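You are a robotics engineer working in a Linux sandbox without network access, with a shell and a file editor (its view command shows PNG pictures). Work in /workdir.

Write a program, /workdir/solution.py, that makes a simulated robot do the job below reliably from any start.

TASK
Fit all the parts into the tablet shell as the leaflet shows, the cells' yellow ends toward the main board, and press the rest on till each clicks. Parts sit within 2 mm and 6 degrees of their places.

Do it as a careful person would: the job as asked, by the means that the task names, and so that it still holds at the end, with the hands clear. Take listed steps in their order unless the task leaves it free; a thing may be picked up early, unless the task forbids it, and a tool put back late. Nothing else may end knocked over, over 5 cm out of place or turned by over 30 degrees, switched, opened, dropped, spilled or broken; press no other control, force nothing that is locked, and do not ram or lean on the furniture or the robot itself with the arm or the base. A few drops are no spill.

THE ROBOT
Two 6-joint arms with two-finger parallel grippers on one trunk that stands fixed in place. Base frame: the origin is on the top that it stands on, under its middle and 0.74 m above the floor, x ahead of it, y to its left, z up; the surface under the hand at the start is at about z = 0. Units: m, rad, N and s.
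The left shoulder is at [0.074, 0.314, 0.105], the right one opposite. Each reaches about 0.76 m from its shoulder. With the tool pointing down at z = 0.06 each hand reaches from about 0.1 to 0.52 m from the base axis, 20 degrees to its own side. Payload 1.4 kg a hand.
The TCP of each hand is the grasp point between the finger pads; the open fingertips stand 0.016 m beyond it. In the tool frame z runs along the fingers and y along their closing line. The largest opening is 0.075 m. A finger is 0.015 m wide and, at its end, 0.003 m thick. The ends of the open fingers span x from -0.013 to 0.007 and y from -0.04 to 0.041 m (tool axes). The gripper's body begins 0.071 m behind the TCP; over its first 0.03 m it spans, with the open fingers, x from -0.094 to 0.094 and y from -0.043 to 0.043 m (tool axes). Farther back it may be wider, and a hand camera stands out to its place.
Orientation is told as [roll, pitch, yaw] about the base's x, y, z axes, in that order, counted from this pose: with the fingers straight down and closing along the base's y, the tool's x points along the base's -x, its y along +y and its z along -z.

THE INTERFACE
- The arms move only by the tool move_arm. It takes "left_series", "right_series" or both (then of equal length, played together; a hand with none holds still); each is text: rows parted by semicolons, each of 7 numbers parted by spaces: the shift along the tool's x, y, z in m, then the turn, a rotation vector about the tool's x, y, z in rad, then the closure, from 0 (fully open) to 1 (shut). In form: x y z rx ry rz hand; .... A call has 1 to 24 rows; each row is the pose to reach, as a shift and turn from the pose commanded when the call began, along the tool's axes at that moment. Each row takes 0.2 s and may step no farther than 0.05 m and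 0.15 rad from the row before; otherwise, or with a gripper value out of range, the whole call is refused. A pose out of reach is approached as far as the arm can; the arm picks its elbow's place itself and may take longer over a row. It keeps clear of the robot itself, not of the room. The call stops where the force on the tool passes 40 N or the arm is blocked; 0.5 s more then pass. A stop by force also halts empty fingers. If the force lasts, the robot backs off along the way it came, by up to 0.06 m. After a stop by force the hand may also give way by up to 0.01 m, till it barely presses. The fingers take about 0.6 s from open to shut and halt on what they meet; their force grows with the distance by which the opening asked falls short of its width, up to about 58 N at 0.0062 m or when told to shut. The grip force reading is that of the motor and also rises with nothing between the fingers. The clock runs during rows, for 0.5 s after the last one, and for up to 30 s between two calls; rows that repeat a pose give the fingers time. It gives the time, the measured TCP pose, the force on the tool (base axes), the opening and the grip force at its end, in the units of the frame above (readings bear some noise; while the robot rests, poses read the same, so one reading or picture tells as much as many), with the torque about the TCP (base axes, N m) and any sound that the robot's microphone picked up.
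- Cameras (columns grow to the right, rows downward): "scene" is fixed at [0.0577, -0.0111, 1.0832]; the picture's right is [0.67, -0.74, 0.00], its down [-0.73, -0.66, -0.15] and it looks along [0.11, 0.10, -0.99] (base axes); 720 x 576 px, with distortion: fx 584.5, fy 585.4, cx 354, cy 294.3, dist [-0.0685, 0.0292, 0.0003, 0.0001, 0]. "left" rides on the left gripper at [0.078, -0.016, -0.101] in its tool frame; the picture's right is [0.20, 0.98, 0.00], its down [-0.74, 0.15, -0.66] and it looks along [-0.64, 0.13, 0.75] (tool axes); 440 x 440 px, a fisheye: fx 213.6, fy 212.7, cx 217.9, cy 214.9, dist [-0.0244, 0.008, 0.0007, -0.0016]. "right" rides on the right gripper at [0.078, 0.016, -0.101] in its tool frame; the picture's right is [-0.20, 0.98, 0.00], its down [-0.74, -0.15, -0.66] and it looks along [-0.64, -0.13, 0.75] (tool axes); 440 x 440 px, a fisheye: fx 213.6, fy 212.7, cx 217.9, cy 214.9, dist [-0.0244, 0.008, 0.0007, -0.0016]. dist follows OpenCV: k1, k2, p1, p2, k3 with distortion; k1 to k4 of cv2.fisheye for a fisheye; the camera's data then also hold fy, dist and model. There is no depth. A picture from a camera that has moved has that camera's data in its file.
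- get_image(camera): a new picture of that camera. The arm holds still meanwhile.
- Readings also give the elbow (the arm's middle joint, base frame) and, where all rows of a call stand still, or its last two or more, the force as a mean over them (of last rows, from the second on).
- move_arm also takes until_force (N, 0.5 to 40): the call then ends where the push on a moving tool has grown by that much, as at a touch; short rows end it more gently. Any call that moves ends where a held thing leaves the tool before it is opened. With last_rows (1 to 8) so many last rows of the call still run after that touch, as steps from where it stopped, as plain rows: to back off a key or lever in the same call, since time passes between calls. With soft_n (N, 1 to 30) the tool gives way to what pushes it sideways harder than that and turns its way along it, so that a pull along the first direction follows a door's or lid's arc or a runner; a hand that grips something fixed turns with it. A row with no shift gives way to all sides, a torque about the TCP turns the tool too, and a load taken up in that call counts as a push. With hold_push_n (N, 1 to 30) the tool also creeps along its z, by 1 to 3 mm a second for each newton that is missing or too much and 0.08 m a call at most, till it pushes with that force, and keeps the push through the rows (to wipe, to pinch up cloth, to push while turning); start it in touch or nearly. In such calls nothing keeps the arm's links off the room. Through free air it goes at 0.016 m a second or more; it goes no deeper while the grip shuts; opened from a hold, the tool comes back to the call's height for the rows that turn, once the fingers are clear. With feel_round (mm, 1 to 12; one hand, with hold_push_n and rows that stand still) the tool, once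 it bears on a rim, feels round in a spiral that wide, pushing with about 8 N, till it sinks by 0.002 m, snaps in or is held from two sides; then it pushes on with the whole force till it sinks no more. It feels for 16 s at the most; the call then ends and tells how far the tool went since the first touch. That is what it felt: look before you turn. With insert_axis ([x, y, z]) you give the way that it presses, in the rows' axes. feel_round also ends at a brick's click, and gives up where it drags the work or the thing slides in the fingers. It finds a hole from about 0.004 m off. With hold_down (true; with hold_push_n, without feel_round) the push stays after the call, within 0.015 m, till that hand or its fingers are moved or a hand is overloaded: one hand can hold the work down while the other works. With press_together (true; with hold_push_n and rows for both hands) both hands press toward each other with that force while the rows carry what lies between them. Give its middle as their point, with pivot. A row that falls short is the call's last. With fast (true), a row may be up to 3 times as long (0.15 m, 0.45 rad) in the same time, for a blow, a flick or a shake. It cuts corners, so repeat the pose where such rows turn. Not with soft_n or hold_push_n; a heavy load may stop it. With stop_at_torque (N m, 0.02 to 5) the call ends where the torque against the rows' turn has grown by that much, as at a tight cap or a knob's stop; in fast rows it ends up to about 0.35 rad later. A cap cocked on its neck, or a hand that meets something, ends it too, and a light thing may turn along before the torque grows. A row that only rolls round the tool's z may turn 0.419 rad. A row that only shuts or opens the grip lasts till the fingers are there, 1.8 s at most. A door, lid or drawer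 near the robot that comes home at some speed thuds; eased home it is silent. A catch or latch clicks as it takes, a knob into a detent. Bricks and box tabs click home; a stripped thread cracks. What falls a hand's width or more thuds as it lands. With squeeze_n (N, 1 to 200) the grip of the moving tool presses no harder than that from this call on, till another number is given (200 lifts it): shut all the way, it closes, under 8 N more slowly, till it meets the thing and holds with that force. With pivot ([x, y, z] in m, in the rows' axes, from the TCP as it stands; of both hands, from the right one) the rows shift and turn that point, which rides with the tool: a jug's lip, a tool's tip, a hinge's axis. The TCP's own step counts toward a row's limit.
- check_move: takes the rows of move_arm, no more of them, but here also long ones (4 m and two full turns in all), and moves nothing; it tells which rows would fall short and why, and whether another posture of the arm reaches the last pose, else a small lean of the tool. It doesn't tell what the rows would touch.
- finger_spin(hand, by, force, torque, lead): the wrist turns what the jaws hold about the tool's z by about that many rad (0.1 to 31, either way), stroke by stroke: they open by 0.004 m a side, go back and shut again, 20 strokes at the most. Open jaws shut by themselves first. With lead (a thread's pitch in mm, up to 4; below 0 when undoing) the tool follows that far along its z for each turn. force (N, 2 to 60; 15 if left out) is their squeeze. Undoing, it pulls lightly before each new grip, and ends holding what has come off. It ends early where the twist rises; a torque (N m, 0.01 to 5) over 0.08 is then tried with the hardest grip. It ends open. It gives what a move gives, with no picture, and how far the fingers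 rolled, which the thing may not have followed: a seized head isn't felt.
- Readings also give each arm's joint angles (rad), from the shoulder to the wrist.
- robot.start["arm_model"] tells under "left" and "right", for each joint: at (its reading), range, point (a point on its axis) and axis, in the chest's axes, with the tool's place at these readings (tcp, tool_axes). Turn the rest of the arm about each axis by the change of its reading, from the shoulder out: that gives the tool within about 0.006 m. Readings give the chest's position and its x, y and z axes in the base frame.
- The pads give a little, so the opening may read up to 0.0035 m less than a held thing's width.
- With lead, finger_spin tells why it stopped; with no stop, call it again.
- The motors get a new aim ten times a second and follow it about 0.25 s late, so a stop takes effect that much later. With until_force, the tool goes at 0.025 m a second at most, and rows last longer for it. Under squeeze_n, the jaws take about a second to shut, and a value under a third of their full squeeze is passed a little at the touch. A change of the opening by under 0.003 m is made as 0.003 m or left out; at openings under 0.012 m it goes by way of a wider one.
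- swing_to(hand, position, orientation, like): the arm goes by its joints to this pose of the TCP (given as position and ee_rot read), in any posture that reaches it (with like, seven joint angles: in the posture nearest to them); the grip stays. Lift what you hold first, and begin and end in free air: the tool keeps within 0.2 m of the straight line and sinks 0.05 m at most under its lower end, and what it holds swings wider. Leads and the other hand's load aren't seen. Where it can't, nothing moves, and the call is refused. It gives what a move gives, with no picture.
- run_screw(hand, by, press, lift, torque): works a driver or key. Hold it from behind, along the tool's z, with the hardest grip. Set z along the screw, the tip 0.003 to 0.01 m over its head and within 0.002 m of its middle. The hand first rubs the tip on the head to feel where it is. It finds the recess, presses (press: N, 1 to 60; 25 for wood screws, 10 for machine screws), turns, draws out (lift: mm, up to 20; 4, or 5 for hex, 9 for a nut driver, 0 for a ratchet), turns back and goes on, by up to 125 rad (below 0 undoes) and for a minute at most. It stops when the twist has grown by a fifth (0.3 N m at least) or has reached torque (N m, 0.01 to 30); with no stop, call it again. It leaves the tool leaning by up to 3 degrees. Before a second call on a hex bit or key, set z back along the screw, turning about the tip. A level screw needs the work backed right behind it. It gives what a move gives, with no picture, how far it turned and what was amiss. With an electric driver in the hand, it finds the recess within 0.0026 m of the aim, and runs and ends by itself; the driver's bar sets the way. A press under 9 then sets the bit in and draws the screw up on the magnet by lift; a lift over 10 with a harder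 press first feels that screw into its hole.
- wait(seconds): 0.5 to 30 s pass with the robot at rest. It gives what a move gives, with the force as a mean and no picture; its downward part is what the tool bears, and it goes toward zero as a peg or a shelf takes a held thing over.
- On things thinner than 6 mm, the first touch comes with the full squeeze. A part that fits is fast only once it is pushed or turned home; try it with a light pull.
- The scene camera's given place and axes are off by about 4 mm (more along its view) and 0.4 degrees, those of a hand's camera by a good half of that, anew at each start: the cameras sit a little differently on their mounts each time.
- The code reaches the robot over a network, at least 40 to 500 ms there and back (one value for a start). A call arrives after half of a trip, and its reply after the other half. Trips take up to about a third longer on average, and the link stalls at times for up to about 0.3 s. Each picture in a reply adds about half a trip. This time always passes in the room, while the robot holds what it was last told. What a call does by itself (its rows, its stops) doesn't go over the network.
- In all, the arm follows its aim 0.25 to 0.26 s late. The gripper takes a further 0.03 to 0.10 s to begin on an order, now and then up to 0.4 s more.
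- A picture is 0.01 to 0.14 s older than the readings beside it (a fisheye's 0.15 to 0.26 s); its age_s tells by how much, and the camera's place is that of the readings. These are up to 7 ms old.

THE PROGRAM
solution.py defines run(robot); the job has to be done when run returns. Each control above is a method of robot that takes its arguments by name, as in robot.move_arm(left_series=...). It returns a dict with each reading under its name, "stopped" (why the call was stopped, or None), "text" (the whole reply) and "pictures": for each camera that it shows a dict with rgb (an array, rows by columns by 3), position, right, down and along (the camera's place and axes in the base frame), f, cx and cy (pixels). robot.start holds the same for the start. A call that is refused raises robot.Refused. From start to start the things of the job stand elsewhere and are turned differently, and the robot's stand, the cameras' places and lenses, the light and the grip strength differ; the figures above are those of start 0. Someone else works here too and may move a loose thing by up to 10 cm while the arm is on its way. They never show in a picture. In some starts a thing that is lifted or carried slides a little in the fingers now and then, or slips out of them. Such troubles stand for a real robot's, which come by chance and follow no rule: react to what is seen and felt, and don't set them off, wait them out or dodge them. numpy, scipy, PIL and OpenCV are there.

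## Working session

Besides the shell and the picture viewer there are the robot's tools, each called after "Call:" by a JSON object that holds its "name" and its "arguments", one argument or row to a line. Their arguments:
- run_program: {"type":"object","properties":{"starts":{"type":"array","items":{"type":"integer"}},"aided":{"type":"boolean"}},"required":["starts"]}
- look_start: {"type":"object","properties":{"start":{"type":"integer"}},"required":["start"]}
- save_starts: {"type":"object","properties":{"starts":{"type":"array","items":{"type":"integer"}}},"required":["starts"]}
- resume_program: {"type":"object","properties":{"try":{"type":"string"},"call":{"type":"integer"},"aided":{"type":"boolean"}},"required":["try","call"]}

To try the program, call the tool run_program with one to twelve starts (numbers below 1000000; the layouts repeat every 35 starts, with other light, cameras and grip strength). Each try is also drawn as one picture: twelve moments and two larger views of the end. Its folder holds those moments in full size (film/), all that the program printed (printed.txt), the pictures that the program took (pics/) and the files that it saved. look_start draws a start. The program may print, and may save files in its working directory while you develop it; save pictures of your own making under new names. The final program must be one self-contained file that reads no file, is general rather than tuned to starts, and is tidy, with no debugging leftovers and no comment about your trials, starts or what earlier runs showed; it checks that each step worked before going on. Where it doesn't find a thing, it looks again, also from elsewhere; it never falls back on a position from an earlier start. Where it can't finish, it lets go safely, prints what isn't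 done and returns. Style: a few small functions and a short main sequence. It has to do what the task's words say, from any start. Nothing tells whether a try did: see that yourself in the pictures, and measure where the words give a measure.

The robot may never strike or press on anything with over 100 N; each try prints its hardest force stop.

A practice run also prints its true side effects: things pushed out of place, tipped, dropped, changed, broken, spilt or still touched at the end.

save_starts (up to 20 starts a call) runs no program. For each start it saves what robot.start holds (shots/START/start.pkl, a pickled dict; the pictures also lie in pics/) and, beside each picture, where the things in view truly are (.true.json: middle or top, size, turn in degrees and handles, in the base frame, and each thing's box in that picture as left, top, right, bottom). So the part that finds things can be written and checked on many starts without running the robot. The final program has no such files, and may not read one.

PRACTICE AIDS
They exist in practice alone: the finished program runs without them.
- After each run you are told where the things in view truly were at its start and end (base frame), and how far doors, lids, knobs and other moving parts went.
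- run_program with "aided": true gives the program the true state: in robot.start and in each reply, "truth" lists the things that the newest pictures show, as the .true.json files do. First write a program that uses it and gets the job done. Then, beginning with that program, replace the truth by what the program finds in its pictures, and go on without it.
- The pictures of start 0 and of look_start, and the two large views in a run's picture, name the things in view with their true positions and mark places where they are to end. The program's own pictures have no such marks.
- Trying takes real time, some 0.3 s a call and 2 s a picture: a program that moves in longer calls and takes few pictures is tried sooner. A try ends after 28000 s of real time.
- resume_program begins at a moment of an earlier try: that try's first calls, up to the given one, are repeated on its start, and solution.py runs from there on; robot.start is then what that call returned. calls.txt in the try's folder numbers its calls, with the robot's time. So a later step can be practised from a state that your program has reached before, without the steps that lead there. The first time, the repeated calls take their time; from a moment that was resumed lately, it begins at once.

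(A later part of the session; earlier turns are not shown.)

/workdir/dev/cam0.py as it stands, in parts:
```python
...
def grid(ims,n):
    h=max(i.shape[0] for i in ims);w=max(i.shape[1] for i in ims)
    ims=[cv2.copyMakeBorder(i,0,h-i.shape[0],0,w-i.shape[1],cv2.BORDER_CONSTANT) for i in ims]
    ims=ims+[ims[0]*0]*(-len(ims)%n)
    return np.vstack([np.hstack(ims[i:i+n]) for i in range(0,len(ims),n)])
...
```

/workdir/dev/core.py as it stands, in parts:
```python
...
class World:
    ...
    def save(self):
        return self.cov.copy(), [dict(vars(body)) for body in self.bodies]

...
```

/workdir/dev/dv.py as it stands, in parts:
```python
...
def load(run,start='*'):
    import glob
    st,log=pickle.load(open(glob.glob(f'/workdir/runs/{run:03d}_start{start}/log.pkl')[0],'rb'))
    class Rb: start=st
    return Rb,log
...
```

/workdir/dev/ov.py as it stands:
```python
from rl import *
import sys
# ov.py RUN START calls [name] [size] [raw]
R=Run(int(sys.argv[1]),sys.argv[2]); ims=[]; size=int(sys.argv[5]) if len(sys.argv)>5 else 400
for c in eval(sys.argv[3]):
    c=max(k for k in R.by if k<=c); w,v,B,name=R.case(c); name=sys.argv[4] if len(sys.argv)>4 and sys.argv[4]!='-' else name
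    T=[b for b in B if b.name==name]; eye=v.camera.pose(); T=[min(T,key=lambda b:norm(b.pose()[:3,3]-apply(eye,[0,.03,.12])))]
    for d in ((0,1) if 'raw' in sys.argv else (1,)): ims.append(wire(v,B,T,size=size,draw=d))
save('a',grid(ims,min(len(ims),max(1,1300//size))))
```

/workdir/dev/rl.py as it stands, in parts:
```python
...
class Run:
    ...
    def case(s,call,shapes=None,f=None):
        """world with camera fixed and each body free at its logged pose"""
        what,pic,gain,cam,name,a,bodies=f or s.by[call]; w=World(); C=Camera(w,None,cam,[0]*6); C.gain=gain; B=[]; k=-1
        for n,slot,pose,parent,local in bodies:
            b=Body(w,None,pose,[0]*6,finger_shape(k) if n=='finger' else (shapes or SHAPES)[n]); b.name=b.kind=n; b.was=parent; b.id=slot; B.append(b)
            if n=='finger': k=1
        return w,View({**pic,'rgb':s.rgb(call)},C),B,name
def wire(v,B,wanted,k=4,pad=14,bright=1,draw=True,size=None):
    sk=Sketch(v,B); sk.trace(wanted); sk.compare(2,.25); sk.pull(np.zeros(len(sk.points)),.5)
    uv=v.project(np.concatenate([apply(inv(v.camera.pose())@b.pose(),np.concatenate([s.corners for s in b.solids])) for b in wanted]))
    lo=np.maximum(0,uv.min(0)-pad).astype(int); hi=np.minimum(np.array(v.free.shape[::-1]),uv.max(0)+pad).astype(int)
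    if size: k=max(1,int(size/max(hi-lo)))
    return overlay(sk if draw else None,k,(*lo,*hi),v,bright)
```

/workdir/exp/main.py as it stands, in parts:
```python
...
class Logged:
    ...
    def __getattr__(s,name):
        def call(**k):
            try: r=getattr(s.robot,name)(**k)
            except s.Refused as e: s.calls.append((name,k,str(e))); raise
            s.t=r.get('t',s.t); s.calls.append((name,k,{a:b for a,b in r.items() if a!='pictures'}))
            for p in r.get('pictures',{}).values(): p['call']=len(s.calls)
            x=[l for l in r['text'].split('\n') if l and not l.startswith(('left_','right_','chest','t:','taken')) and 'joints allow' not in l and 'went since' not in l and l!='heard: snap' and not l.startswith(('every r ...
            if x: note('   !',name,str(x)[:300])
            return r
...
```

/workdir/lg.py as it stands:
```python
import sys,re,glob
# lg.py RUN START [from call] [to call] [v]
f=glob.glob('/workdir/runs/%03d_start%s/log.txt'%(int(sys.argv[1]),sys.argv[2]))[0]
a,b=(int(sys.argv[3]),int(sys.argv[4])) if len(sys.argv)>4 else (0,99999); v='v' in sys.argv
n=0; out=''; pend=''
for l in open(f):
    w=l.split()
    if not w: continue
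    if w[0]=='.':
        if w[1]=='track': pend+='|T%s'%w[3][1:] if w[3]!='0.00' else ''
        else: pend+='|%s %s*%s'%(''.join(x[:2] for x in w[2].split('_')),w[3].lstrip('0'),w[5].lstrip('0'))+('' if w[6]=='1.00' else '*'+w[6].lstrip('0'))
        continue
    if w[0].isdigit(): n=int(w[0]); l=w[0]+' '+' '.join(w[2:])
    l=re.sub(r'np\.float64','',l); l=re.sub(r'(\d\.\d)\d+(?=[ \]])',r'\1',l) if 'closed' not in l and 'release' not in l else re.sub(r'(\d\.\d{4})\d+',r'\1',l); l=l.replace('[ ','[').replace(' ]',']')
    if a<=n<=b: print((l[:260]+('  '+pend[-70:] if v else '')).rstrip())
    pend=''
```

Call:
{"name": "run_program", "arguments": {
  "starts": [181,184,187,190,193,194],
  "aided": true
}}

```text
start 181: the program ran to its end; ended at 2347 s after 1564 calls; force stops 0; side effects: none; picture: runs/025_start181/film.png
truly, at the start (base frame, m): battery cell middle [0.229, -0.008, 0.002], turned 104.0 degrees; battery cell middle [-0.044, -0.344, 0.002], turned -174.0 degrees; main board middle [0.054, -0.45, 0.002], turned 142.0 degrees; short ribbon middle [0.063, -0.713, 0.013], turned -98.0 degrees; short ribbon middle [0.057, -0.757, 0.013], turned -98.0 degrees; speaker box middle [0.22, -0.089, 0.015], turned -90.0 degrees; speaker box middle [0.22, -0.133, 0.015], turned -90.0 degrees; speaker box middle [0.22, -0.177, 0.015], turned -90.0 degrees; speaker box middle [0.22, -0.221, 0.015], turned -90.0 degrees; large camera middle [0.15, -0.155, 0.015], turned -90.0 degrees; small camera middle [0.15, -0.205, 0.015], turned -90.0 degrees; vibration motor middle [0.15, -0.105, 0.014], turned -90.0 degrees; charging board middle [0.072, -0.647, 0.014], turned 82.0 degrees; long ribbon middle [0.191, -0.778, 0.013],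 turned -98.0 degrees; long shield can middle [0.132, -0.709, 0.013], turned -98.0 degrees; short shield can middle [0.14, -0.65, 0.013], turned -98.0 degrees
truly, at the end (base frame, m): battery cell middle [0.201, -0.45, 0.02], turned -90.0 degrees; battery cell middle [0.201, -0.37, 0.02], turned -90.0 degrees; main board middle [0.257, -0.457, 0.024], turned -83.0 degrees; short ribbon middle [0.063, -0.713, 0.013], turned -98.0 degrees; short ribbon middle [0.057, -0.757, 0.013], turned -98.0 degrees; speaker box middle [0.167, -0.509, 0.021], turned -90.0 degrees; speaker box middle [0.167, -0.311, 0.021], turned -90.0 degrees; speaker box middle [0.263, -0.509, 0.021], turned -90.0 degrees; speaker box middle [0.263, -0.311, 0.021], turned -90.0 degrees; large camera middle [0.265, -0.34, 0.021], turned -90.0 degrees; small camera middle [0.265, -0.48, 0.02], turned -94.0 degrees; vibration motor middle [0.215, -0.311, 0.02], turned -102.0 degrees; charging board middle [0.148, -0.41, 0.02], turned -90.0 degrees; long ribbon middle [0.191, -0.778, 0.013], turned -98.0 degrees; long shield can middle [0.26, -0.433, 0.024], turned -83.0 degrees; short shield can middle [0.266, -0.478, 0.028], turned -90.0 degrees
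Stopped, as the short can does not stay in its seat. Not fitted: spreader, short can, short ribbon, short ribbon, long ribbon

start 184: the program ran to its end; ended at 617 s after 441 calls; force stops 0; side effects: none; picture: runs/025_start184/film.png
truly, at the start (base frame, m): battery cell middle [0.174, 0.169, 0.006], turned 84.0 degrees; battery cell middle [0.422, -0.015, 0.006], turned -148.0 degrees; main board middle [0.107, -0.051, 0.002], turned -114.0 degrees; short ribbon middle [0.202, -0.347, 0.013], turned -103.0 degrees; short ribbon middle [0.192, -0.39, 0.013], turned -103.0 degrees; speaker box middle [0.33, 0.301, 0.015], turned -105.0 degrees; speaker box middle [0.319, 0.258, 0.015], turned -105.0 degrees; speaker box middle [0.307, 0.216, 0.015], turned -105.0 degrees; speaker box middle [0.296, 0.173, 0.015], turned -105.0 degrees; large camera middle [0.245, 0.255, 0.015], turned -105.0 degrees; small camera middle [0.232, 0.207, 0.015], turned -105.0 degrees; vibration motor middle [0.258, 0.303, 0.014], turned -105.0 degrees; charging board middle [0.218, -0.283, 0.014], turned 77.0 degrees; long ribbon middle [0.323, -0.425, 0.013], turned -103.0 degrees; long shield can middle [0.272, -0.35, 0.013], turned -103.0 degrees; short shield can middle [0.285, -0.291, 0.013], turned -103.0 degrees
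truly, at the end (base frame, m): battery cell middle [0.174, 0.169, 0.006], turned 84.0 degrees; battery cell middle [0.417, 0.007, 0.006], turned -141.0 degrees; main board middle [0.363, -0.06, 0.021], turned -90.0 degrees; short ribbon middle [0.202, -0.347, 0.013], turned -103.0 degrees; short ribbon middle [0.192, -0.39, 0.013], turned -103.0 degrees; speaker box middle [0.33, 0.301, 0.015], turned -105.0 degrees; speaker box middle [0.319, 0.258, 0.015], turned -105.0 degrees; speaker box middle [0.307, 0.216, 0.015], turned -105.0 degrees; speaker box middle [0.296, 0.173, 0.015], turned -105.0 degrees; large camera middle [0.245, 0.255, 0.015], turned -105.0 degrees; small camera middle [0.232, 0.207, 0.015], turned -105.0 degrees; vibration motor middle [0.258, 0.303, 0.014], turned -105.0 degrees; charging board middle [0.248, -0.06, 0.02], turned -90.0 degrees; long ribbon middle [0.323, -0.425, 0.013], turned -103.0 degrees; long shield can middle [0.272, -0.35, 0.013], turned -103.0 degrees; short shield can middle [0.285, -0.291, 0.013], turned -103.0 degrees
Stopped, as the cell does not stay in its seat. Not fitted: cell, cell, speaker, speaker, speaker, speaker, motor, large camera, small camera, spreader, long can, short can, short ribbon, short ribbon, long ribbon

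start 187: the program ran to its end; ended at 2007 s after 1648 calls; force stops 0; side effects: none; picture: runs/025_start187/film.png
truly, at the start (base frame, m): battery cell middle [0.436, 0.142, 0.002], turned 169.0 degrees; battery cell middle [0.514, 0.385, 0.002], turned 6.0 degrees; main board middle [0.144, -0.168, 0.005], turned 32.0 degrees; short ribbon middle [0.2, -0.187, 0.013], turned -93.0 degrees; short ribbon middle [0.198, -0.23, 0.013], turned -93.0 degrees; speaker box middle [0.322, 0.441, 0.015], turned -95.0 degrees; speaker box middle [0.318, 0.398, 0.015], turned -95.0 degrees; speaker box middle [0.315, 0.354, 0.015], turned -95.0 degrees; speaker box middle [0.311, 0.31, 0.015], turned -95.0 degrees; large camera middle [0.247, 0.382, 0.015], turned -95.0 degrees; small camera middle [0.243, 0.332, 0.015], turned -95.0 degrees; vibration motor middle [0.251, 0.431, 0.014], turned -95.0 degrees; charging board middle [0.204, -0.121, 0.014], turned 87.0 degrees; long ribbon middle [0.332, -0.241, 0.013], turned -93.0 degrees; long shield can middle [0.269, -0.177, 0.013], turned -93.0 degrees; short shield can middle [0.272, -0.117, 0.013], turned -93.0 degrees
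truly, at the end (base frame, m): battery cell middle [0.301, 0.13, 0.02], turned -90.0 degrees; battery cell middle [0.301, 0.05, 0.02], turned -90.0 degrees; main board middle [0.363, 0.09, 0.021], turned -90.0 degrees; short ribbon middle [0.2, -0.187, 0.013], turned -93.0 degrees; short ribbon middle [0.198, -0.23, 0.013], turned -93.0 degrees; speaker box middle [0.363, -0.009, 0.021], turned -89.0 degrees; speaker box middle [0.267, -0.009, 0.021], turned -90.0 degrees; speaker box middle [0.363, 0.189, 0.021], turned -90.0 degrees; speaker box middle [0.267, 0.189, 0.021], turned -90.0 degrees; large camera middle [0.365, 0.16, 0.021], turned -90.0 degrees; small camera middle [0.365, 0.02, 0.02], turned -88.0 degrees; vibration motor middle [0.315, 0.189, 0.02], turned -19.0 degrees; charging board middle [0.248, 0.09, 0.02], turned -90.0 degrees; long ribbon middle [0.333, -0.241, 0.013], turned -93.0 degrees; long shield can middle [0.37, 0.112, 0.022], turned 90.0 degrees; short shield can middle [0.272, -0.117, 0.013], turned -93.0 degrees
Stopped, as the long can is out of reach. Not fitted: spreader, long can, short can, short ribbon, short ribbon, long ribbon

start 190: the program ran to its end; ended at 1168 s after 894 calls; force stops 0; side effects: none; picture: runs/025_start190/film.png
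truly, at the start (base frame, m): battery cell middle [0.213, -0.062, 0.006], turned 113.0 degrees; battery cell middle [0.307, 0.236, 0.006], turned 16.0 degrees; main board middle [0.338, -0.575, 0.016], turned -68.0 degrees; short ribbon middle [0.178, -0.492, 0.013], turned -103.0 degrees; short ribbon middle [0.168, -0.535, 0.013], turned -103.0 degrees; speaker box middle [0.32, 0.111, 0.015], turned -90.0 degrees; speaker box middle [0.32, 0.067, 0.015], turned -90.0 degrees; speaker box middle [0.32, 0.023, 0.015], turned -90.0 degrees; speaker box middle [0.32, -0.021, 0.015], turned -90.0 degrees; large camera middle [0.25, 0.045, 0.015], turned -90.0 degrees; small camera middle [0.25, -0.005, 0.015], turned -90.0 degrees; vibration motor middle [0.25, 0.095, 0.014], turned -90.0 degrees; charging board middle [0.193, -0.428, 0.014], turned 77.0 degrees; long ribbon middle [0.298, -0.57, 0.013], turned -103.0 degrees; long shield can middle [0.247, -0.495, 0.013], turned -103.0 degrees; short shield can middle [0.261, -0.437, 0.013], turned -103.0 degrees
truly, at the end (base frame, m): battery cell middle [0.301, -0.25, 0.02], turned -90.0 degrees; battery cell middle [0.301, -0.17, 0.02], turned -90.0 degrees; main board middle [0.363, -0.21, 0.021], turned -90.0 degrees; short ribbon middle [0.34, -0.25, 0.024], turned -90.0 degrees; short ribbon middle [0.341, -0.17, 0.024], turned -91.0 degrees; speaker box middle [0.363, -0.111, 0.021], turned -91.0 degrees; speaker box middle [0.363, -0.309, 0.021], turned -90.0 degrees; speaker box middle [0.267, -0.309, 0.021], turned -90.0 degrees; speaker box middle [0.267, -0.111, 0.021], turned -90.0 degrees; large camera middle [0.365, -0.14, 0.021], turned -90.0 degrees; small camera middle [0.365, -0.28,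 0.02], turned -92.0 degrees; vibration motor middle [0.315, -0.111, 0.02], turned -98.0 degrees; charging board middle [0.248, -0.21, 0.02], turned -90.0 degrees; long ribbon middle [0.302, -0.21, 0.024], turned -90.0 degrees; long shield can middle [0.369, -0.186, 0.023], turned -92.0 degrees; short shield can middle [0.369, -0.232, 0.023], turned -91.0 degrees

start 193: the program ran to its end; ended at 2143 s after 1627 calls; force stops 1, the hardest at 40 N; side effects: none; picture: runs/025_start193/film.png
truly, at the start (base frame, m): battery cell middle [0.441, -0.304, 0.002], turned 142.0 degrees; battery cell middle [0.189, -0.27, 0.002], turned 158.0 degrees; main board middle [0.151, -0.41, 0.002], turned 148.0 degrees; short ribbon middle [0.214, -0.597, 0.013], turned -100.0 degrees; short ribbon middle [0.207, -0.64, 0.013], turned -100.0 degrees; speaker box middle [0.17, -0.011, 0.015], turned -61.0 degrees; speaker box middle [0.191, -0.05, 0.015], turned -61.0 degrees; speaker box middle [0.212, -0.088, 0.015], turned -61.0 degrees; speaker box middle [0.234, -0.127, 0.015], turned -61.0 degrees; large camera middle [0.14, -0.103, 0.015], turned -61.0 degrees; small camera middle [0.165, -0.147, 0.015], turned -61.0 degrees; vibration motor middle [0.116, -0.059, 0.014], turned -61.0 degrees; charging board middle [0.225, -0.532, 0.014], turned 80.0 degrees; long ribbon middle [0.339, -0.667, 0.013], turned -100.0 degrees; long shield can middle [0.283, -0.595, 0.013], turned -100.0 degrees; short shield can middle [0.294, -0.536, 0.013], turned -100.0 degrees
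truly, at the end (base frame, m): battery cell middle [0.301, -0.27, 0.02], turned -90.0 degrees; battery cell middle [0.301, -0.35, 0.02], turned -90.0 degrees; main board middle [0.363, -0.31, 0.021], turned -90.0 degrees; short ribbon middle [0.214, -0.597, 0.013], turned -100.0 degrees; short ribbon middle [0.207, -0.64, 0.013], turned -100.0 degrees; speaker box middle [0.267, -0.409, 0.021], turned -91.0 degrees; speaker box middle [0.363, -0.409, 0.021], turned -89.0 degrees; large camera middle [0.365, -0.24, 0.021], turned -90.0 degrees; small camera middle [0.365, -0.38, 0.02], turned -91.0 degrees; charging board middle [0.248, -0.31, 0.02], turned -90.0 degrees; long ribbon middle [0.339, -0.667, 0.013], turned -100.0 degrees; long shield can middle [0.369, -0.286, 0.023], turned -92.0 degrees; short shield can middle [0.386, -0.344, 0.02], turned -91.0 degrees; copper heat spreader middle [0.338, -0.574, 0.013], turned -100.0 degrees
Stopped, as the short can does not stay in its seat. Not fitted: spreader, short can, short ribbon, short ribbon, long ribbon

start 194: the program ran to its end; ended at 378 s after 250 calls; force stops 0; side effects: none; picture: runs/025_start194/film.png
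truly, at the start (base frame, m): battery cell middle [0.471, -0.074, 0.002], turned 162.0 degrees; battery cell middle [0.125, -0.099, 0.006], turned -179.0 degrees; main board middle [0.106, -0.46, 0.002], turned -72.0 degrees; short ribbon middle [0.255, -0.687, 0.013], turned -114.0 degrees; short ribbon middle [0.237, -0.727, 0.013], turned -114.0 degrees; speaker box middle [0.206, -0.082, 0.015], turned -56.0 degrees; speaker box middle [0.231, -0.119, 0.015], turned -56.0 degrees; speaker box middle [0.256, -0.155, 0.015], turned -56.0 degrees; speaker box middle [0.281, -0.191, 0.015], turned -56.0 degrees; vibration motor middle [0.159, -0.136, 0.014], turned -55.0 degrees; charging board middle [0.282, -0.627, 0.014], turned 66.0 degrees; long ribbon middle [0.358, -0.786, 0.013], turned -114.0 degrees; long shield can middle [0.322, -0.703, 0.013], turned -114.0 degrees; short shield can middle [0.347, -0.648, 0.013], turned -114.0 degrees; copper heat spreader middle [0.38, -0.696, 0.013], turned -114.0 degrees; green plug middle [0.417, 0.266, 0.004], turned -90.0 degrees
truly, at the end (base frame, m): battery cell middle [0.301, -0.45, 0.02], turned -90.0 degrees; battery cell middle [0.301, -0.37, 0.02], turned -90.0 degrees; main board middle [0.363, -0.41, 0.021], turned -90.0 degrees; short ribbon middle [0.255, -0.687, 0.013], turned -114.0 degrees; short ribbon middle [0.237, -0.727, 0.013], turned -114.0 degrees; speaker box middle [0.206, -0.082, 0.015], turned -56.0 degrees; speaker box middle [0.231, -0.119, 0.015], turned -56.0 degrees; speaker box middle [0.256, -0.155, 0.015], turned -56.0 degrees; speaker box middle [0.281, -0.191, 0.015], turned -56.0 degrees; large camera middle [0.186, -0.176, 0.015], turned -56.0 degrees; small camera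 middle [0.214, -0.218, 0.015], turned -56.0 degrees; charging board middle [0.248, -0.41, 0.02], turned -90.0 degrees; long ribbon middle [0.358, -0.786, 0.013], turned -114.0 degrees; long shield can middle [0.322, -0.703, 0.013], turned -114.0 degrees; short shield can middle [0.347, -0.648, 0.013], turned -114.0 degrees; copper heat spreader middle [0.38, -0.696, 0.013], turned -114.0 degrees
Stopped, as the motor is not found. Not fitted: speaker, speaker, speaker, speaker, motor, large camera, small camera, spreader, long can, short can, short ribbon, short ribbon, long ribbon
```

```bash
cd /workdir; python3 ls.py 25 | cut -c1-2200
```

```text
181 |  !'head pan, tilt:  !'head pan, tilt:  !'head pan, tilt:  !'head pan, tilt:  !'head pan, tilt:  !'head pan, tilt:  !'head pan, tilt:  !'head pan, tilt:  !'head pan, tilt:  !'head pan, tilt:  !'head pan, tilt:  !'head pan, tilt:  !'head pan, tilt:  f !'head pan, tilt:  f !'head pan, tilt:  f f !'head pan, tilt:  f f | 26:mabo R3 !'head pan, tilt:  !'head pan, tilt:  !'head pan, tilt:  !'head pan, tilt:  f | 36:mabo R2 !'head pan, tilt:  !'head pan, tilt:  !'head pan, tilt:  !'head pan, tilt:  !'head pan, tilt:  !'head pan, tilt:  !'head pan, tilt:  !'head pan, tilt:  !'head pan, tilt:  c !'head pan, tilt:  !'head pan, tilt:  !left !'head pan, tilt:  LOST !'head pan, tilt:  !'head pan, tilt:  f | 60:mabo R2 !'head pan, tilt:  !'head pan, tilt:  !'head pan, tilt:  !'head pan, tilt:  !'head pan, tilt:  !'head pan, tilt:  !'head pan, tilt:  c !'head pan, tilt:  !'head pan, tilt:  !'head pan, tilt:  !'head pan, tilt:  !'head pan, tilt:  !'head pan, tilt: d !'head pan, tilt:  !'head pan, tilt:  !'head pan, tilt:  !'head pan, tilt:  !'head pan, tilt:  !'head pan, tilt:  !'head pan, tilt:  !'head pan, tilt: p !'head pan, tilt: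 P !'head pan, tilt:  !'head pan, tilt: + | 102:chbo R2 !'head pan, tilt:  !'head pan, tilt:  !'head pan, tilt:  !'head pan, tilt:  !'head pan, tilt:  !'head pan, tilt:  c !'head pan, tilt:  !'head pan, tilt:  !'head pan, tilt:  !'head pan, tilt:  !'head pan, tilt:  !'head pan, tilt:  !'head pan, tilt:  !'head pan, tilt:  !'head pan, tilt: d !'head pan, tilt:  !'head pan, tilt:  !'head pan, tilt:  !'head pan, tilt:  !'head pan, tilt:  !'head pan, tilt:  !'head pan, tilt: s !'head pan, tilt: s !'head pan, tilt: s !reachs !reachs !reachs !reachs !reachs !reachs !'head pan, tilt:  !'head pan, tilt:  | 161:chbo R3 !'head pan, tilt:  !'head pan, tilt:  !'head pan, tilt:  !'head pan, tilt:  !'head pan, tilt:  !'head pan, tilt:  !'head pan, tilt:  c !'head pan, tilt:  !'head pan, tilt:  !'head pan, tilt:  !'head pan, tilt:  !'head pan, tilt:  !'head pan, tilt: d !'head pan, tilt:  !'head pan, tilt:  !'head pan, tilt:  !'head pan, tilt:  !'head pan, tilt:  !'head pan, tilt: P !'head pan, tilt:  !'head pan, tilt: + | 198:ce R6 !'head pan, tilt:  !'head
184 | 22:mabo R4 c !left !left | 37:mabo R4 | 82:chbo R5 cd | 108:chbo | 143:ce R3~ c !left | 163:ce L4~ | 194:ce R4 c !left | 218:ce R5 c~ !left LOST | 245:ce R5~~ | 256:ce R6 c !left | 274:ce R8 c !left | 296:ce R9 c !left LOST f | 319:ce R9 c~ !left LOST f | 339:ce R9 c !left | 357:ce R11~ | 378:ce R21~ | 389:ce L22~ c | 409:ce L23 c | 426:ce R21~ END441
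187 |  !reach f f | 23:mabo L5 !chk L5 !chk L6 L1 cdssssssssspppppppp | 141:mabo | 182:chbo L1 cdssssssssspP+ | 245:ce L3 c !left LOST | 264:ce | 292:ce L3 cdsssssssss+ | 347:mo L1 cdspP+ | 385:laca L1 cdssssssssspP+ | 455:smca L1 cdssssssssspppppppp | 539:smca L1 c~dppppsssssssss | 656:smca R2~s fs | 707:smca L7 cdsss fs | 770:smca | 816:sp L1 cdsssssssssssspP+ | 885:sp L1 cdssssssssssssssssss | 972:sp | 1007:sp L1 cdsssspP+ | 1058:sp L1 cdspP+ | 1099:loca L3~ c~ !left !left LOST fsssssssssssssssssspppp | 1192:loca L2 L1 cdpppppppp | 1253:loca L1 cdppppssssssssspppp | 1330:loca L2 c~dsssssssppppsspppp | 1454:loca L1 L1 c | 1471:loca L1 L1 L8 c | 1500:loca L18 c | 1515:loca L19 L10 | 1531:loca L18 f | 1539:loca L3 c | 1554:loca L3 c | 1569:loca L7 L4 f | 1593:loca L12 f | 1601:loca R6 !chk R7 !chk L14 !chk L14 !chk L14 !chk L15 !chk L15 !chk L16 !chk L16 !chk L17 !chk L17 !chk L18 !chk L19 !chk L19 !chk L22 !chk R23 !chk R22 !chk L24 !chk R24 !chk R24 !chk L38 !chk L38 !chk L41 !chk L41 !chk L41 !chk L42 !chk L45 !chk END1648
190 | 22:mabo | 57:chbo | 96:ce | 121:ce | 156:mo R1 cdssssssssssssssssss | 241:mo R1 csssssssspppp f | 286:mo | 323:laca | 362:smca | 401:sp | 437:sp R1~ c~dpP+ | 492:sp | 530:sp R1 cdspP+ | 569:loca R1 cdssssssP+ | 614:shca R1 cdssssssssssssssssss | 699:shca | 744:lori | 781:shri | 826:shri | 861:sp R2 cdP+ END894
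193 | 17:mabo R3 !chk R4 c~dsssssspP+ | 115:chbo | 158:ce R2 R3 cdsssssssss+ | 219:ce R2~ | 232:ce R2 cdsssss+ | 295:mo R1 cdsp !force+ | 342:laca R1 cdspppppppp | 398:laca | 433:smca R1 cdssssssssspppppppp | 504:smca | 547:sp R1 cdssssssssspP+ | 634:sp R1 cdssssssssssssssssss | 717:sp | 751:sp R1 cdsssssspP+ | 851:sp R1 cdssssssssssssssssspP+ | 938:loca R1 cdssssssssssssss | 1025:loca R1 csss | 1055:loca R1 f R6 c !popdsssssssssp !'heard: snap, snap']
P+ | 1135:shca R1 cdsssssssssppppsssss | 1212:shca R1 c | 1229:shca R1 R1 c fsssssssss | 1276:shca R1 c~~dssssssssssssspppp | 1441:shca R16 c !left | 1470:shca R18 f | 1484:shca R2 c | 1499:shca R2 c | 1515:shca R3 R2 c | 1534:shca R3 c | 1551:shca R4 c | 1568:shca R5 c | 1583:shca R6 c | 1598:shca R7 c | 1613:shca R7 END1627
194 | 16:mabo | 59:chbo | 98:ce | 124:ce R4~ R4~ f moved c~d | 163:ce | 200:mo R4 !chk R6 !chk R8 !chk R10 !chk R10 !chk R10 !chk R10 END250
```

```bash
cd /workdir; sed -i "s/        k=w\[2\]/        k=w[2]\n        if 'head pan' in l and l.count(\"', '\")==0 and l.count('\", ')==0: continue/" ls.py; sed -i "s/    if not w: continue/    if not w or 'head pan' in l and \"', '\" not in l: continue/" lg.py; sed -i "s/'stops so far'/'stops so far','head pan'/" exp/main.py; python3 ls.py 25 181 | cut -c1-1500; grep -m2 "head pan" runs/025_start181/log.txt; python3 - <<'E'
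import pickle,json
c,f=pickle.load(open('/workdir/runs/025_start181/log.pkl','rb'))
print(c[0][2]['text'][-600:]); print({k:v for k,v in c[0][2].items() if 'head' in k})
for s in ('025_start181','024_start146'): print(json.load(open(f'/workdir/runs/{s}/pics/000_scene.json')))
E
python3 lg.py 25 190 156 300 | cut -c1-130
```

```text
181 | 26:mabo R3 f | 36:mabo R2 c !left LOST f | 60:mabo | 102:chbo R2 cdsss !reachs !reachs !reachs !reachs !reachs !reachs | 161:chbo | 198:ce R6 cdsssssss+ | 251:ce R1 c !left LOST | 270:ce R1 | 297:mo R2 cdsspP+ | 347:laca R1 cd fssssssssssssssssss | 455:laca | 496:smca R3 cdssssssP+ | 545:sp R1 cdsssssss | 593:sp R1 c | 608:sp R1 c | 622:sp R2 cdssspP+ | 668:sp R1 cdssssssssspP+ | 720:sp R1 cdsssssppP+ | 786:sp R8 !chk R10 !chk R11 !chk R12 !chk R14 !chk R14 !chk R14 !chk R14 f R14 !chk R14 !chk R14 !chk R14 f | 817:sp R14 R15 cd | 850:sp R12 c !reachdssssssssspp !reachpP+ | 932:loca R1 cdsssssssss+ | 986:shca R1 cdsssssss | 1046:shca R8 c !popd f | 1079:shca R1 c !left | 1096:shca R1 c | 1113:shca R1 cdss | 1164:shca R15 cdppppspppp | 1221:shca R16 cd | 1256:shca R3 cdpppppppp | 1317:shca R2 cds fs f | 1361:shca R7 c !left LOST | 1432:shca R1 R5 c | 1453:shca R1 cdsss | 1503:shca R2 R2 c | 1526:shca R8 c | 1542:shca R9 R3 c END1564
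   1    1    ! swing_to ['head pan, tilt: [-0.86, 1.011]']
   3    3    ! swing_to ['head pan, tilt: [-0.86, 1.011]']
0, -0.01]
left_grip_width: 0.0749
left_grasp_force: 0.0
left_joint angles: [0.009, 0.443, 0.0, 1.292, 1.422, 1.566, 0.009]
left_elbow: [0.1931, 0.2989, 0.3441]
right_position: [0.3067, -0.2961, 0.1247]
right_ee_rot: [0.005, 0.016, -0.003]
right_contact_force: [-0.6, -0.2, 0.8]
right_wrist_torque: [0.0, 0.0, 0.0]
right_grip_width: 0.0749
right_grasp_force: 0.0
right_joint angles: [0.009, 0.086, 0.0, 1.74, 1.332, 1.566, 0.012]
right_elbow: [0.1018, -0.3001, 0.3683]
chest position: [0.0001, -0.0, 0.105]
chest axes: [[1.0, 0.0, 0.0], [0.0, 1.0, 0.0], [0.0, 0.0, 1.0]]
head pan, tilt: [-0.86, 1.011]
{'head pan, tilt': [-0.86, 1.011]}
{'position': [-0.1146, -0.0528, 0.6299], 'right': [-0.7586, -0.6516, 0.0], 'down': [-0.5522, 0.6429, -0.5308], 'along': [0.3458, -0.4026, -0.8475], 'f': 313.5, 'cx': 354.0, 'cy': 294.3, 'fy': 314.0, 'dist': [-0.0685, 0.0292, 0.0003, 0.0001, 0], 'model': 'radial', 'age_s': 0.053}
{'position': [-0.4669, 0.9494, 0.6815], 'right': [-0.8632, -0.5049, 0.0], 'down': [-0.1874, 0.3203, -0.9286], 'along': [0.4688, -0.8015, -0.3711], 'f': 720.7, 'cx': 354.0, 'cy': 294.3, 'fy': 721.7, 'dist': [-0.0685, 0.0292, 0.0003, 0.0001, 0], 'model': 'radial', 'age_s': 0.106}
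156 DONE cell [0.1 0.1 0.0 -0.4 -0.0 -0.6]
156 PART motor 0
156 plan 1.6 right lean 0.0 (0, 2, np.False_) False [-99. 0. 18.]
167 miss [1.2 -1.3 4.5 3. 15.6 -3.6] 0.71
169 miss [0.7 0.0 3.1 -0.6 5.5 -3.8] 0.87
171 miss [-0.1 0.0 -0.2 -0.1 1.2 1.2] 0.62
172 closed 0.0107 [-0.1 -0.01 0.2 -0.13 -1.28 -1.26] plan z 0.7 [-0.4 0.5 -0.1]
173 clasp [0.3 1.2 -0.1 3.8 -1.9 4.9]
176 shifted [-2.9 -0.5 -3.1 1.0 -35.2 -3.7]
176 in hand [-2.67 0.71 -3.33 4.97 -37.2 1.19] release 0.0033 0.54
178 miss [0.0 -0.5 0.2 -16.5 -21.0 -2.8] 0.43
180 miss [-0.4 0.7 0.7 -12.0 0.4 2.5] 0.55
182 miss [0.4 1.2 1.0 -7.4 -1.0 -4.7] 0.43
184 miss [-0.5 0.3 -0.0 16.1 -10.8 -0.6] 0.42
184 drop [-0.5 0.3 3.2 16.1 -10.8 -0.6]
187 lies [0.0 -1.8 0.3 3.1 0.4 -0.7]
191 laid [0.1 -2.0 0.3 0.5 -0.7 -0.7]
193 miss [-0.2 -0.3 -1.6 0.2 -3.0 0.8] 0.65
195 slid [0.2 -2.0 0.5 -7.8 1.9 -0.7] [-0.9 -0.4 5.4]
197 slid [-0.1 -2.2 0.4 -9.8 4.2 -0.7] [-1.3 -0.3 5.3]
199 slid [-0.2 -2.0 0.4 -9.7 2.7 -0.7] [-1.4 -0.3 3.4]
201 slid [-0.0 -2.2 0.4 -15.0 -1.1 -0.7] [-2.6 -0.4 3.1]
203 slid [2.3 -2. 0.6 -11.9 1.1 -0.7] [-2.5 -0.1 4.2]
205 slid [2.4 -1.8 0.8 -7.6 4.2 -0.7] [-1.1 -1.6 4.6]
207 slid [2.5 -1.9 1.0 -3.3 6.3 -0.7] [-2.2 -0.9 4.6]
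209 slid [2.6 -1.9 1.4 1.9 10.4 -0.7] [-2.4 -1.4 5.2]
211 slid [2.9 -1.8 1.6 6.6 13.8 -0.7] [-2.4 -2.3 4.5]
218 laid [2.6 -0.2 2.7 9.1 17.6 -0.7]
220 miss [-0.5 0.3 -0.7 4. 1.1 -0.5] 0.16
222 slid [2.5 2.3 3.2 12.5 19.2 -0.8] [-0.9 -1. 5.]
224 slid [2.3 2.4 3.3 23.3 23.9 -0.9] [0.2 -1.5 4.5]
226 slid [2.3 2.4 3.3 32.7 25.4 -1.0] [0.1 -1.2 6.2]
228 slid [2.4 2.2 3.3 37.7 24.1 -1.1] [0.9 -2.3 5.4]
230 slid [2.0 2.1 3.2 35.2 20.0 -1.1] [2.2 -1.8 4.7]
232 slid [2.0 1.4 3.2 37.7 21.9 -1.1] [2.5 -3. 4.]
234 slid [1.9 1.5 3.1 35.8 24.5 -1.1] [2.3 -2.6 4.9]
236 slid [1.6 1.6 3.1 32.8 21.2 -1.1] [2.4 -2.6 4.3]
238 slid [1.7 1.5 3.0 28.2 15.1 -1.2] [2.6 -3. 4.9]
241 PART motor 1
241 plan 1.1 right lean 0.0 (0, 2, np.False_) False [-99. 0. 18.]
248 miss [0.0 -2.1 0.5 -4.0 9.0 2.2] 0.18
250 miss [-0.1 -0.7 2.0 -3.5 8.7 2.1] 0.13
252 miss [0.1 0.2 -0.5 2.5 3.3 -1.9] 0.14
253 closed 0.0035 [0.14 -0.25 0.5 2.57 -3.34 1.94] plan z 0.7 [-0.5 -0.1 0.5]
256 lies [1.0 1.2 2.2 26.6 8.0 -1.2]
260 laid [-0.9 4.4 2.9 4.6 19.2 -1.0]
262 miss [-0.9 0.4 -0.8 0.3 -1.3 -1.6] 0.17
264 slid [2.0 3.0 3.4 4.9 34.0 -0.9] [0.6 0.4 5.4]
266 slid [1.8 3.0 3.9 -5.7 39.4 -0.8] [1.3 0.4 4.1]
268 slid [2.3 2.7 4.3 -2.7 38.1 -0.8] [1.1 0.1 5.2]
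270 slid [2.5 2.5 4.9 1.7 44.3 -1.] [1.4 0.2 6.]
272 slid [2.7 2.1 5.7 9.4 52.2 -1.2] [2.3 -2.4 5.1]
274 slid [0.8 0.7 5.6 7.2 51.9 -1.1] [2.2 -1.1 5.9]
276 slid [0.2 0.6 5.5 6.5 54.0 -1.1] [2.1 -1.6 5.3]
278 slid [-0.3 0.5 5.4 7.2 54.5 -1.1] [2.7 -1.8 5.4]
279 press (0, 0) 13 [1.3 -1.9 12.4] []
280 press (0, 0) 22 [-0.2 -3. 20.2] []
281 press (0, 0) 30 [-2.8 -3.3 27.8] []
282 press (0, 0) 30 [-2.2 -3.5 29.9] []
286 settled [0.6 -3.6]
286 found motor score 0.8 [282.9 -114.9 17.5] -95.44419614505821
286 PART motor 2
286 plan 1.1 right lean 0.0 (1, 0, np.False_) True [-99. 0. 18.]
293 miss [-1. -1.1 0.1 -2.4 9.8 3.6] 0.90
295 miss [1.0 -0.4 0.2 -0.7 10.5 1.8] 0.90
297 closed 0.0107 [0.46 -1.06 1.78 -10.51 0.7 -1.82] plan z 0.1 [-0.1 -1.4 8.8]
298 clasp [0.5 0.3 -0.3 7.0 -13.0 0.1]
```

View /workdir/runs/025_start190/film.png

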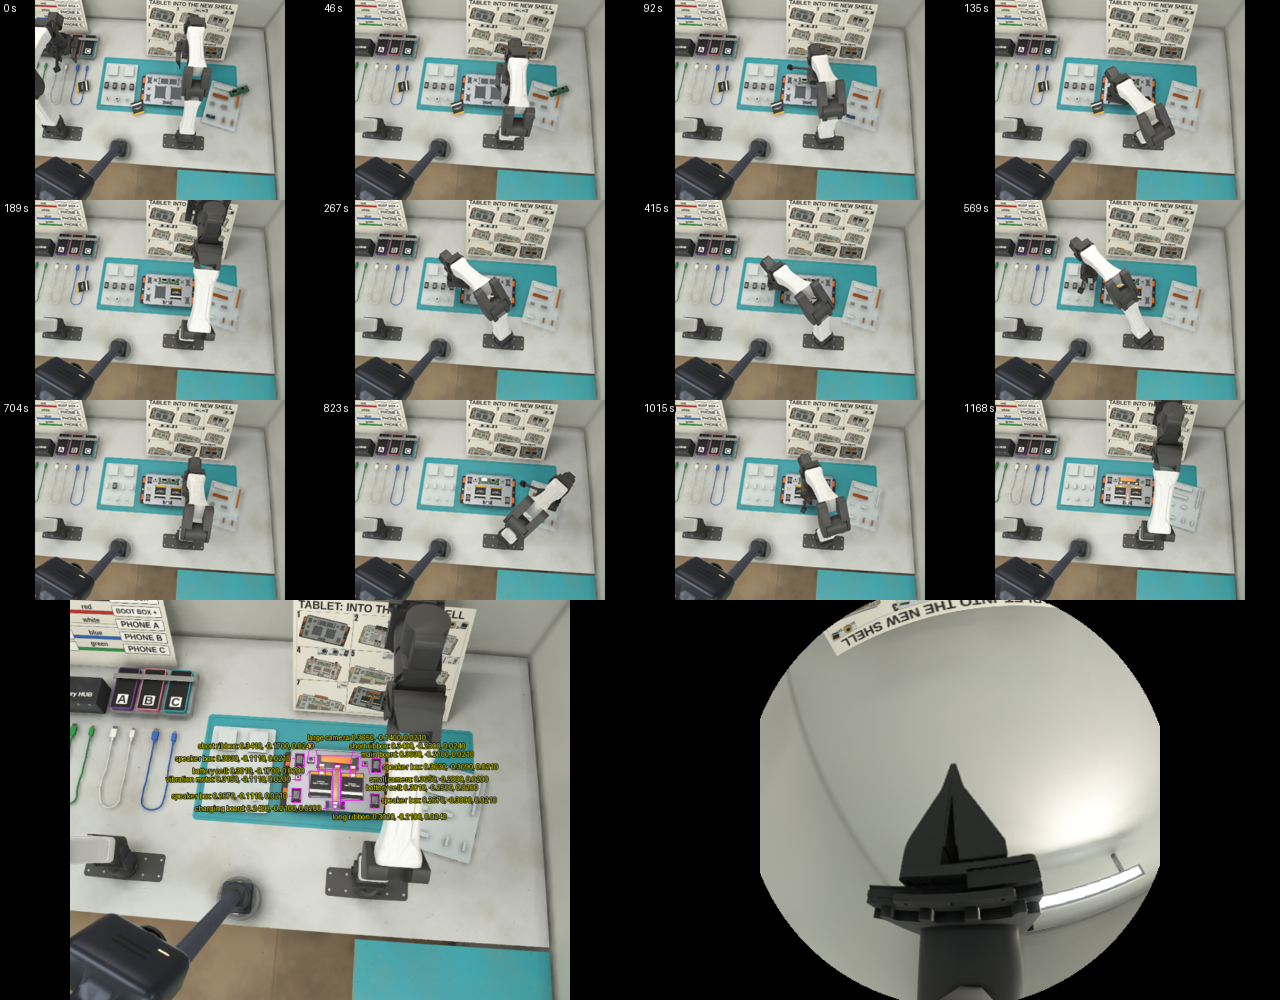

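```bash
cd /workdir; python3 lg.py 25 184 143 246 | grep -v "miss" | cut -c1-170; python3 lg.py 25 194 124 250 | grep -v "miss\|press" | cut -c1-200; cd dev; rm -f ../v/a.png; python3 ov.py 25 184 "[150,158,212,240]" cell 320
```

```text
143 DONE charging board [0.1 -0.1 0.0 0.1 -0.2 2.7]
143 PART cell 0
143 plan 3.9 right lean -0.3 (0, 2, np.False_) False [-40. -14. 18.]
146 late [0. -0.0 0.0 -0.0 0.0 0.0]
159 closed 0.0654 [-1.01 0.26 1.24 -5.28 -5.21 1.71] plan z 1.1 [0.1 -1.3 -1.2]
160 clasp [-0.1 -0.2 0.2 8.1 9.9 -3.1]
161 ! move_arm ['stopped in row 4 (right hand): the held thing left the tool; the commanded pose is now the measured one']
163 lies [-6.4 122.5 -13.8 -107.2 -126.9 -1029.1]
163 PART cell 1
163 plan 4.4 left lean 0.1 (2, 0, np.False_) False [-40. -14. 18.]
191 late [0. -0.0 0. -0.0 0.0 -0.]
194 lies [-8.4 117.3 -13.3 -84.9 -45.8 -1021.4]
194 PART cell 2
194 plan 4.2 right lean -0.2 (2, 2, np.False_) False [-40. -14. 18.]
214 closed 0.0651 [-1.69 0.18 2.45 2.25 10.4 -0.03] plan z 0.8 [0.6 0.3 -0.5]
215 clasp [1.1 -0.2 -3.4 -3.0 -9.4 -8.8]
216 ! move_arm ['stopped in row 3 (right hand): the held thing left the tool; the commanded pose is now the measured one']
218 lies [-8.0 116.6 -13.4 -80.6 -51.7 -1032.5]
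218 PART cell 3
218 plan 5.2 right lean -0.2 (2, 2, np.False_) False [-40. -14. 18.]
236 closed 0.0652 [0.1 -0.89 -0.28 0.6 1.01 -0.25] plan z 0.8 [1.9 0.8 0.3]
237 clasp [0.1 -0.0 0.2 -1.3 -2.5 2.8]
238 late [0. 0.0 0.0 -0.0 0.0 -0.]
241 ! move_arm ['stopped in row 3 (right hand): the held thing left the tool; the commanded pose is now the measured one']
242 drop False
245 shifted [-6.7 -3.8 -6.4 131.4 196.1 -19.4]
245 shifted [-6.7 -3.8 -6.5 131.3 197.4 -18.8]
245 lies [-9.3 113.2 -10.3 -121.7 -88.4 -1065.1]
245 PART cell 4
245 plan 5.6 right lean -0.2 (2, 2, np.False_) False [-40. -14. 18.]
124 DONE cell [-0.0 0.0 0.0 0.2 -0.4 2.1]
124 PART cell 0
124 plan 4.5 right lean 0.0 (1, 2, np.False_) False [60. -139.9 0.]
127 late [0. -0.0 0.0 -0.0 -0. -0.]
130 shifted [2.9 -4.9 2.6 -24.6 -20.8 46.9]
130 plan 4.6 right lean 0.0 (1, 2, np.False_) False [60. -139.9 0.]
133 late [-0.0 -0.0 -0. -0.0 -0. -0.]
139 found left tray score 0.6 [252.6 208.7 -0.2] -83.86434828412625
139 moved left tray
146 closed 0.0546 [-0.43 -0.06 0.16 1.27 -5.52 2.31] plan z 0.3 [-1.4 -0.9 -0.8]
147 clasp [-0.1 -0.1 0.2 1.0 2.0 -4.6]
148 late [0. -0.0 0.0 -0.0 0. 0.]
154 in hand [-0.11 -0.1 0.36 0.14 1.85 -4.94] release 0.0033 0.74
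160 drop [1.0 -0.2 2.6 -0.7 -0.1 -4.3]
163 lies [21.1 -126.1 -17.5 5.0 1.7 -5.4]
163 PART cell 1
163 plan 1.5 right lean 0.0 (1, 0, np.False_) False [40. -14. 18.]
174 closed 0.0546 [-0.11 -1.31 -0.9 -2.04 1.72 3.05] plan z 0.4 [-0.3 0.7 0.]
175 clasp [0.1 1.3 0.8 2.0 -0.2 -4.5]
178 in hand [0.08 1.36 0.87 -0.07 -0.34 -4.8] release 0.0033 0.80
196 drop [0.5 0.5 3.1 3.1 0.8 -0.2]
199 lies [-0.1 -0.2 0.2 1.1 -2.9 -4.1]
200 DONE cell [-0.1 -0.3 -0.1 -0.1 -0.1 -2.0]
200 PART motor 0
200 plan 4.6 right lean -0.3 (0, 2, np.False_) False [-99. 0. 18.]
201 ! check_move ['right hand would fall short: row 9, 10 (row 9: the arm would meet the other arm; short by 0.0 m and 0.0 rad; no clear posture reaches the last pose from here; it does with the tool 
201 plan 6.5 right lean -0.4 (0, 2, np.False_) False [-99. 0. 18.]
202 ! check_move ['right hand would fall short: row 8, 9 (row 8: the arm would meet the other arm; short by 0.0 m and 0.0 rad; no clear posture reaches the last pose from here; it does with the tool t
202 plan 8.5 right lean -0.3 (0, 2, np.False_) False [-99. 0. 18.]
203 ! check_move ['right hand would fall short: row 8, 9 (row 8: the arm would meet the other arm; short by 0.0 m and 0.0 rad; no clear posture reaches the last pose from here; it does with the tool t
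203 plan 10.0 right lean -0.4 (1, 0, np.False_) False [-99. 0. 18.]
204 ! check_move ['right hand would fall short: row 9 (row 9: the arm would meet the other arm; short by 0.0 m and 0.0 rad; no clear posture reaches the last pose from here; it does with the tool turn
204 plan 10.1 right lean -0.3 (1, 0, np.False_) False [-99. 0. 18.]
205 ! check_move ['right hand would fall short: row 8, 9 (row 8: the arm would meet the other arm; short by 0.0 m and 0.0 rad; no clear posture reaches the last pose from here; it does with the tool t
205 plan 10.3 right lean -0.4 (0, 2, np.False_) False [-99. 0. 18.]
206 ! check_move ['right hand would fall short: row 8, 9 (row 8: the arm would meet the other arm; short by 0.0 m and 0.0 rad; no clear posture reaches the last pose from here; it does with the tool t
206 plan 10.5 right lean -0.4 (0, 2, np.False_) False [-99. 0. 18.]
250 END cpu 63.964637128
```

View /workdir/v/a.png

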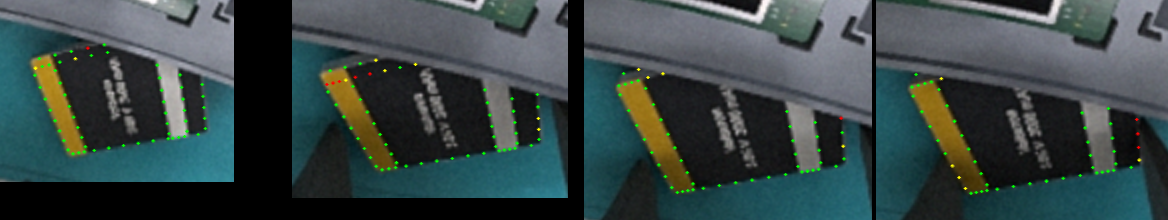

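```bash
cd /workdir; python3 lg.py 25 194 0 16 v | cut -c1-200; grep "left_tray" runs/025_start194/log.txt | head -24 | cut -c13- | tr '\n' ';'; cd dev; python3 - <<'E'
from rl import *
R=Run(25,194); ims=[]
for f in R.fits:
    if f[0]=='match' and f[4]=='left tray' and f[5][0]*f[5][2]>.45 and (not ims or f[1]['call']!=last):
        last=f[1]['call']; w,v,B,name=R.case(last,f=f); T=[b for b in B if b.name=='left tray']; ims.append(wire(v,B,T,size=420)); print(last,f[5])
save('a',grid(ims[:3],3))
E
```

```text
8 found shell score 0.9 [322.9 -402.0 -0.0] -85.0519851556062  |sh .92*1.00|sh .18*.29|sh .92*1.00|sh .14*.71|sh .92*1.00|sh .16*.26
9 scene [312.8 -406.2 -0.0] -89.55188484039755  |T.93
11 found right tray score 0.5 [325.4 -697.1 0.1] -113.97810645535291  86|ritr .14*1.00|ritr .66*.86|ritr .14*1.00|ritr .67*.86|ritr .15*1.00
11 settled [1.3 -12.7]  ce .27*.00*.00|ce .35*.00*.00|ce .41*.00|ce .35*.39*.00|ce .96*.82*.96
11 found cell score 0.7 [453.2 -63.9 0.] 163.44232502748883
13 found left tray score 0.9 [237.7 -121.7 0.1] -54.62033444930553  4*.99|letr .38*.96|letr .93*.99|letr .39*.95|letr .93*.99|letr .39*.96
16 settled [-40.5 85.4]  .96|ce .42*.06|ce .57*.00*.00|ce .52*.18|ce .64*.07*.78|ce .86*.86*.96
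16 found cell score 0.7 [105.8 -94.7 3.8] -177.21620252790981
16 settled [4.5 -10.0]  5*.07|mabo .47*.07|mabo .06*.02|mabo .05*.02|mabo .07*.01|mabo .96*.70
16 found main board score 0.6 [92.4 -455.9 -0.0] -70.9501178112644
16 PART main board 0
16 plan 2.7 right lean 0.1 (0, 0, np.False_) True [0. 48. 19.3]
. match left_tray 0.22 126 1.00 1.00 652 -22;. match left_tray 0.12 169 1.00 1.00 611 -147;. match left_tray 0.26 96 1.00 1.00 633 6;. match left_tray 0.17 167 1.00 1.00 608 -147;. match left_tray 0.24 126 1.00 1.00 652 -24;. match left_tray 0.15 169 1.00 1.00 609 -147;. match left_tray 0.94 480 0.99 1.00 238 -122;. match left_tray 0.38 202 0.96 1.00 286 163;. match left_tray 0.93 480 0.99 1.00 238 -122;. match left_tray 0.39 203 0.95 1.00 286 163;. match left_tray 0.93 480 0.99 1.00 238 -122;. match left_tray 0.39 205 0.96 1.00 287 163;. track left_tray 0.73 169;. track left_tray 0.67 125;. track left_tray 0.72 95;. track left_tray 0.64 85;. track left_tray 0.20 78;. track left_tray 0.44 76;. track left_tray 0.27 47;. track left_tray 0.15 92;. track left_tray 0.16 92;. track left_tray 0.36 89;. match left_tray 0.23 162 0.87 1.00 268 24;. match left_tray 0.66 130 0.93 1.00 253 209;13 (np.float64(0.9355509355509356), np.int64(480), np.float64(0.9885057471264368), 1, np.float64(237.77011353300088), np.float64(-121.71534939186154))
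139 (np.float64(0.6641221374045801), np.int64(130), np.float64(0.9304029304029304), 1, np.float64(252.6626571656791), np.float64(208.70157303083573))
```

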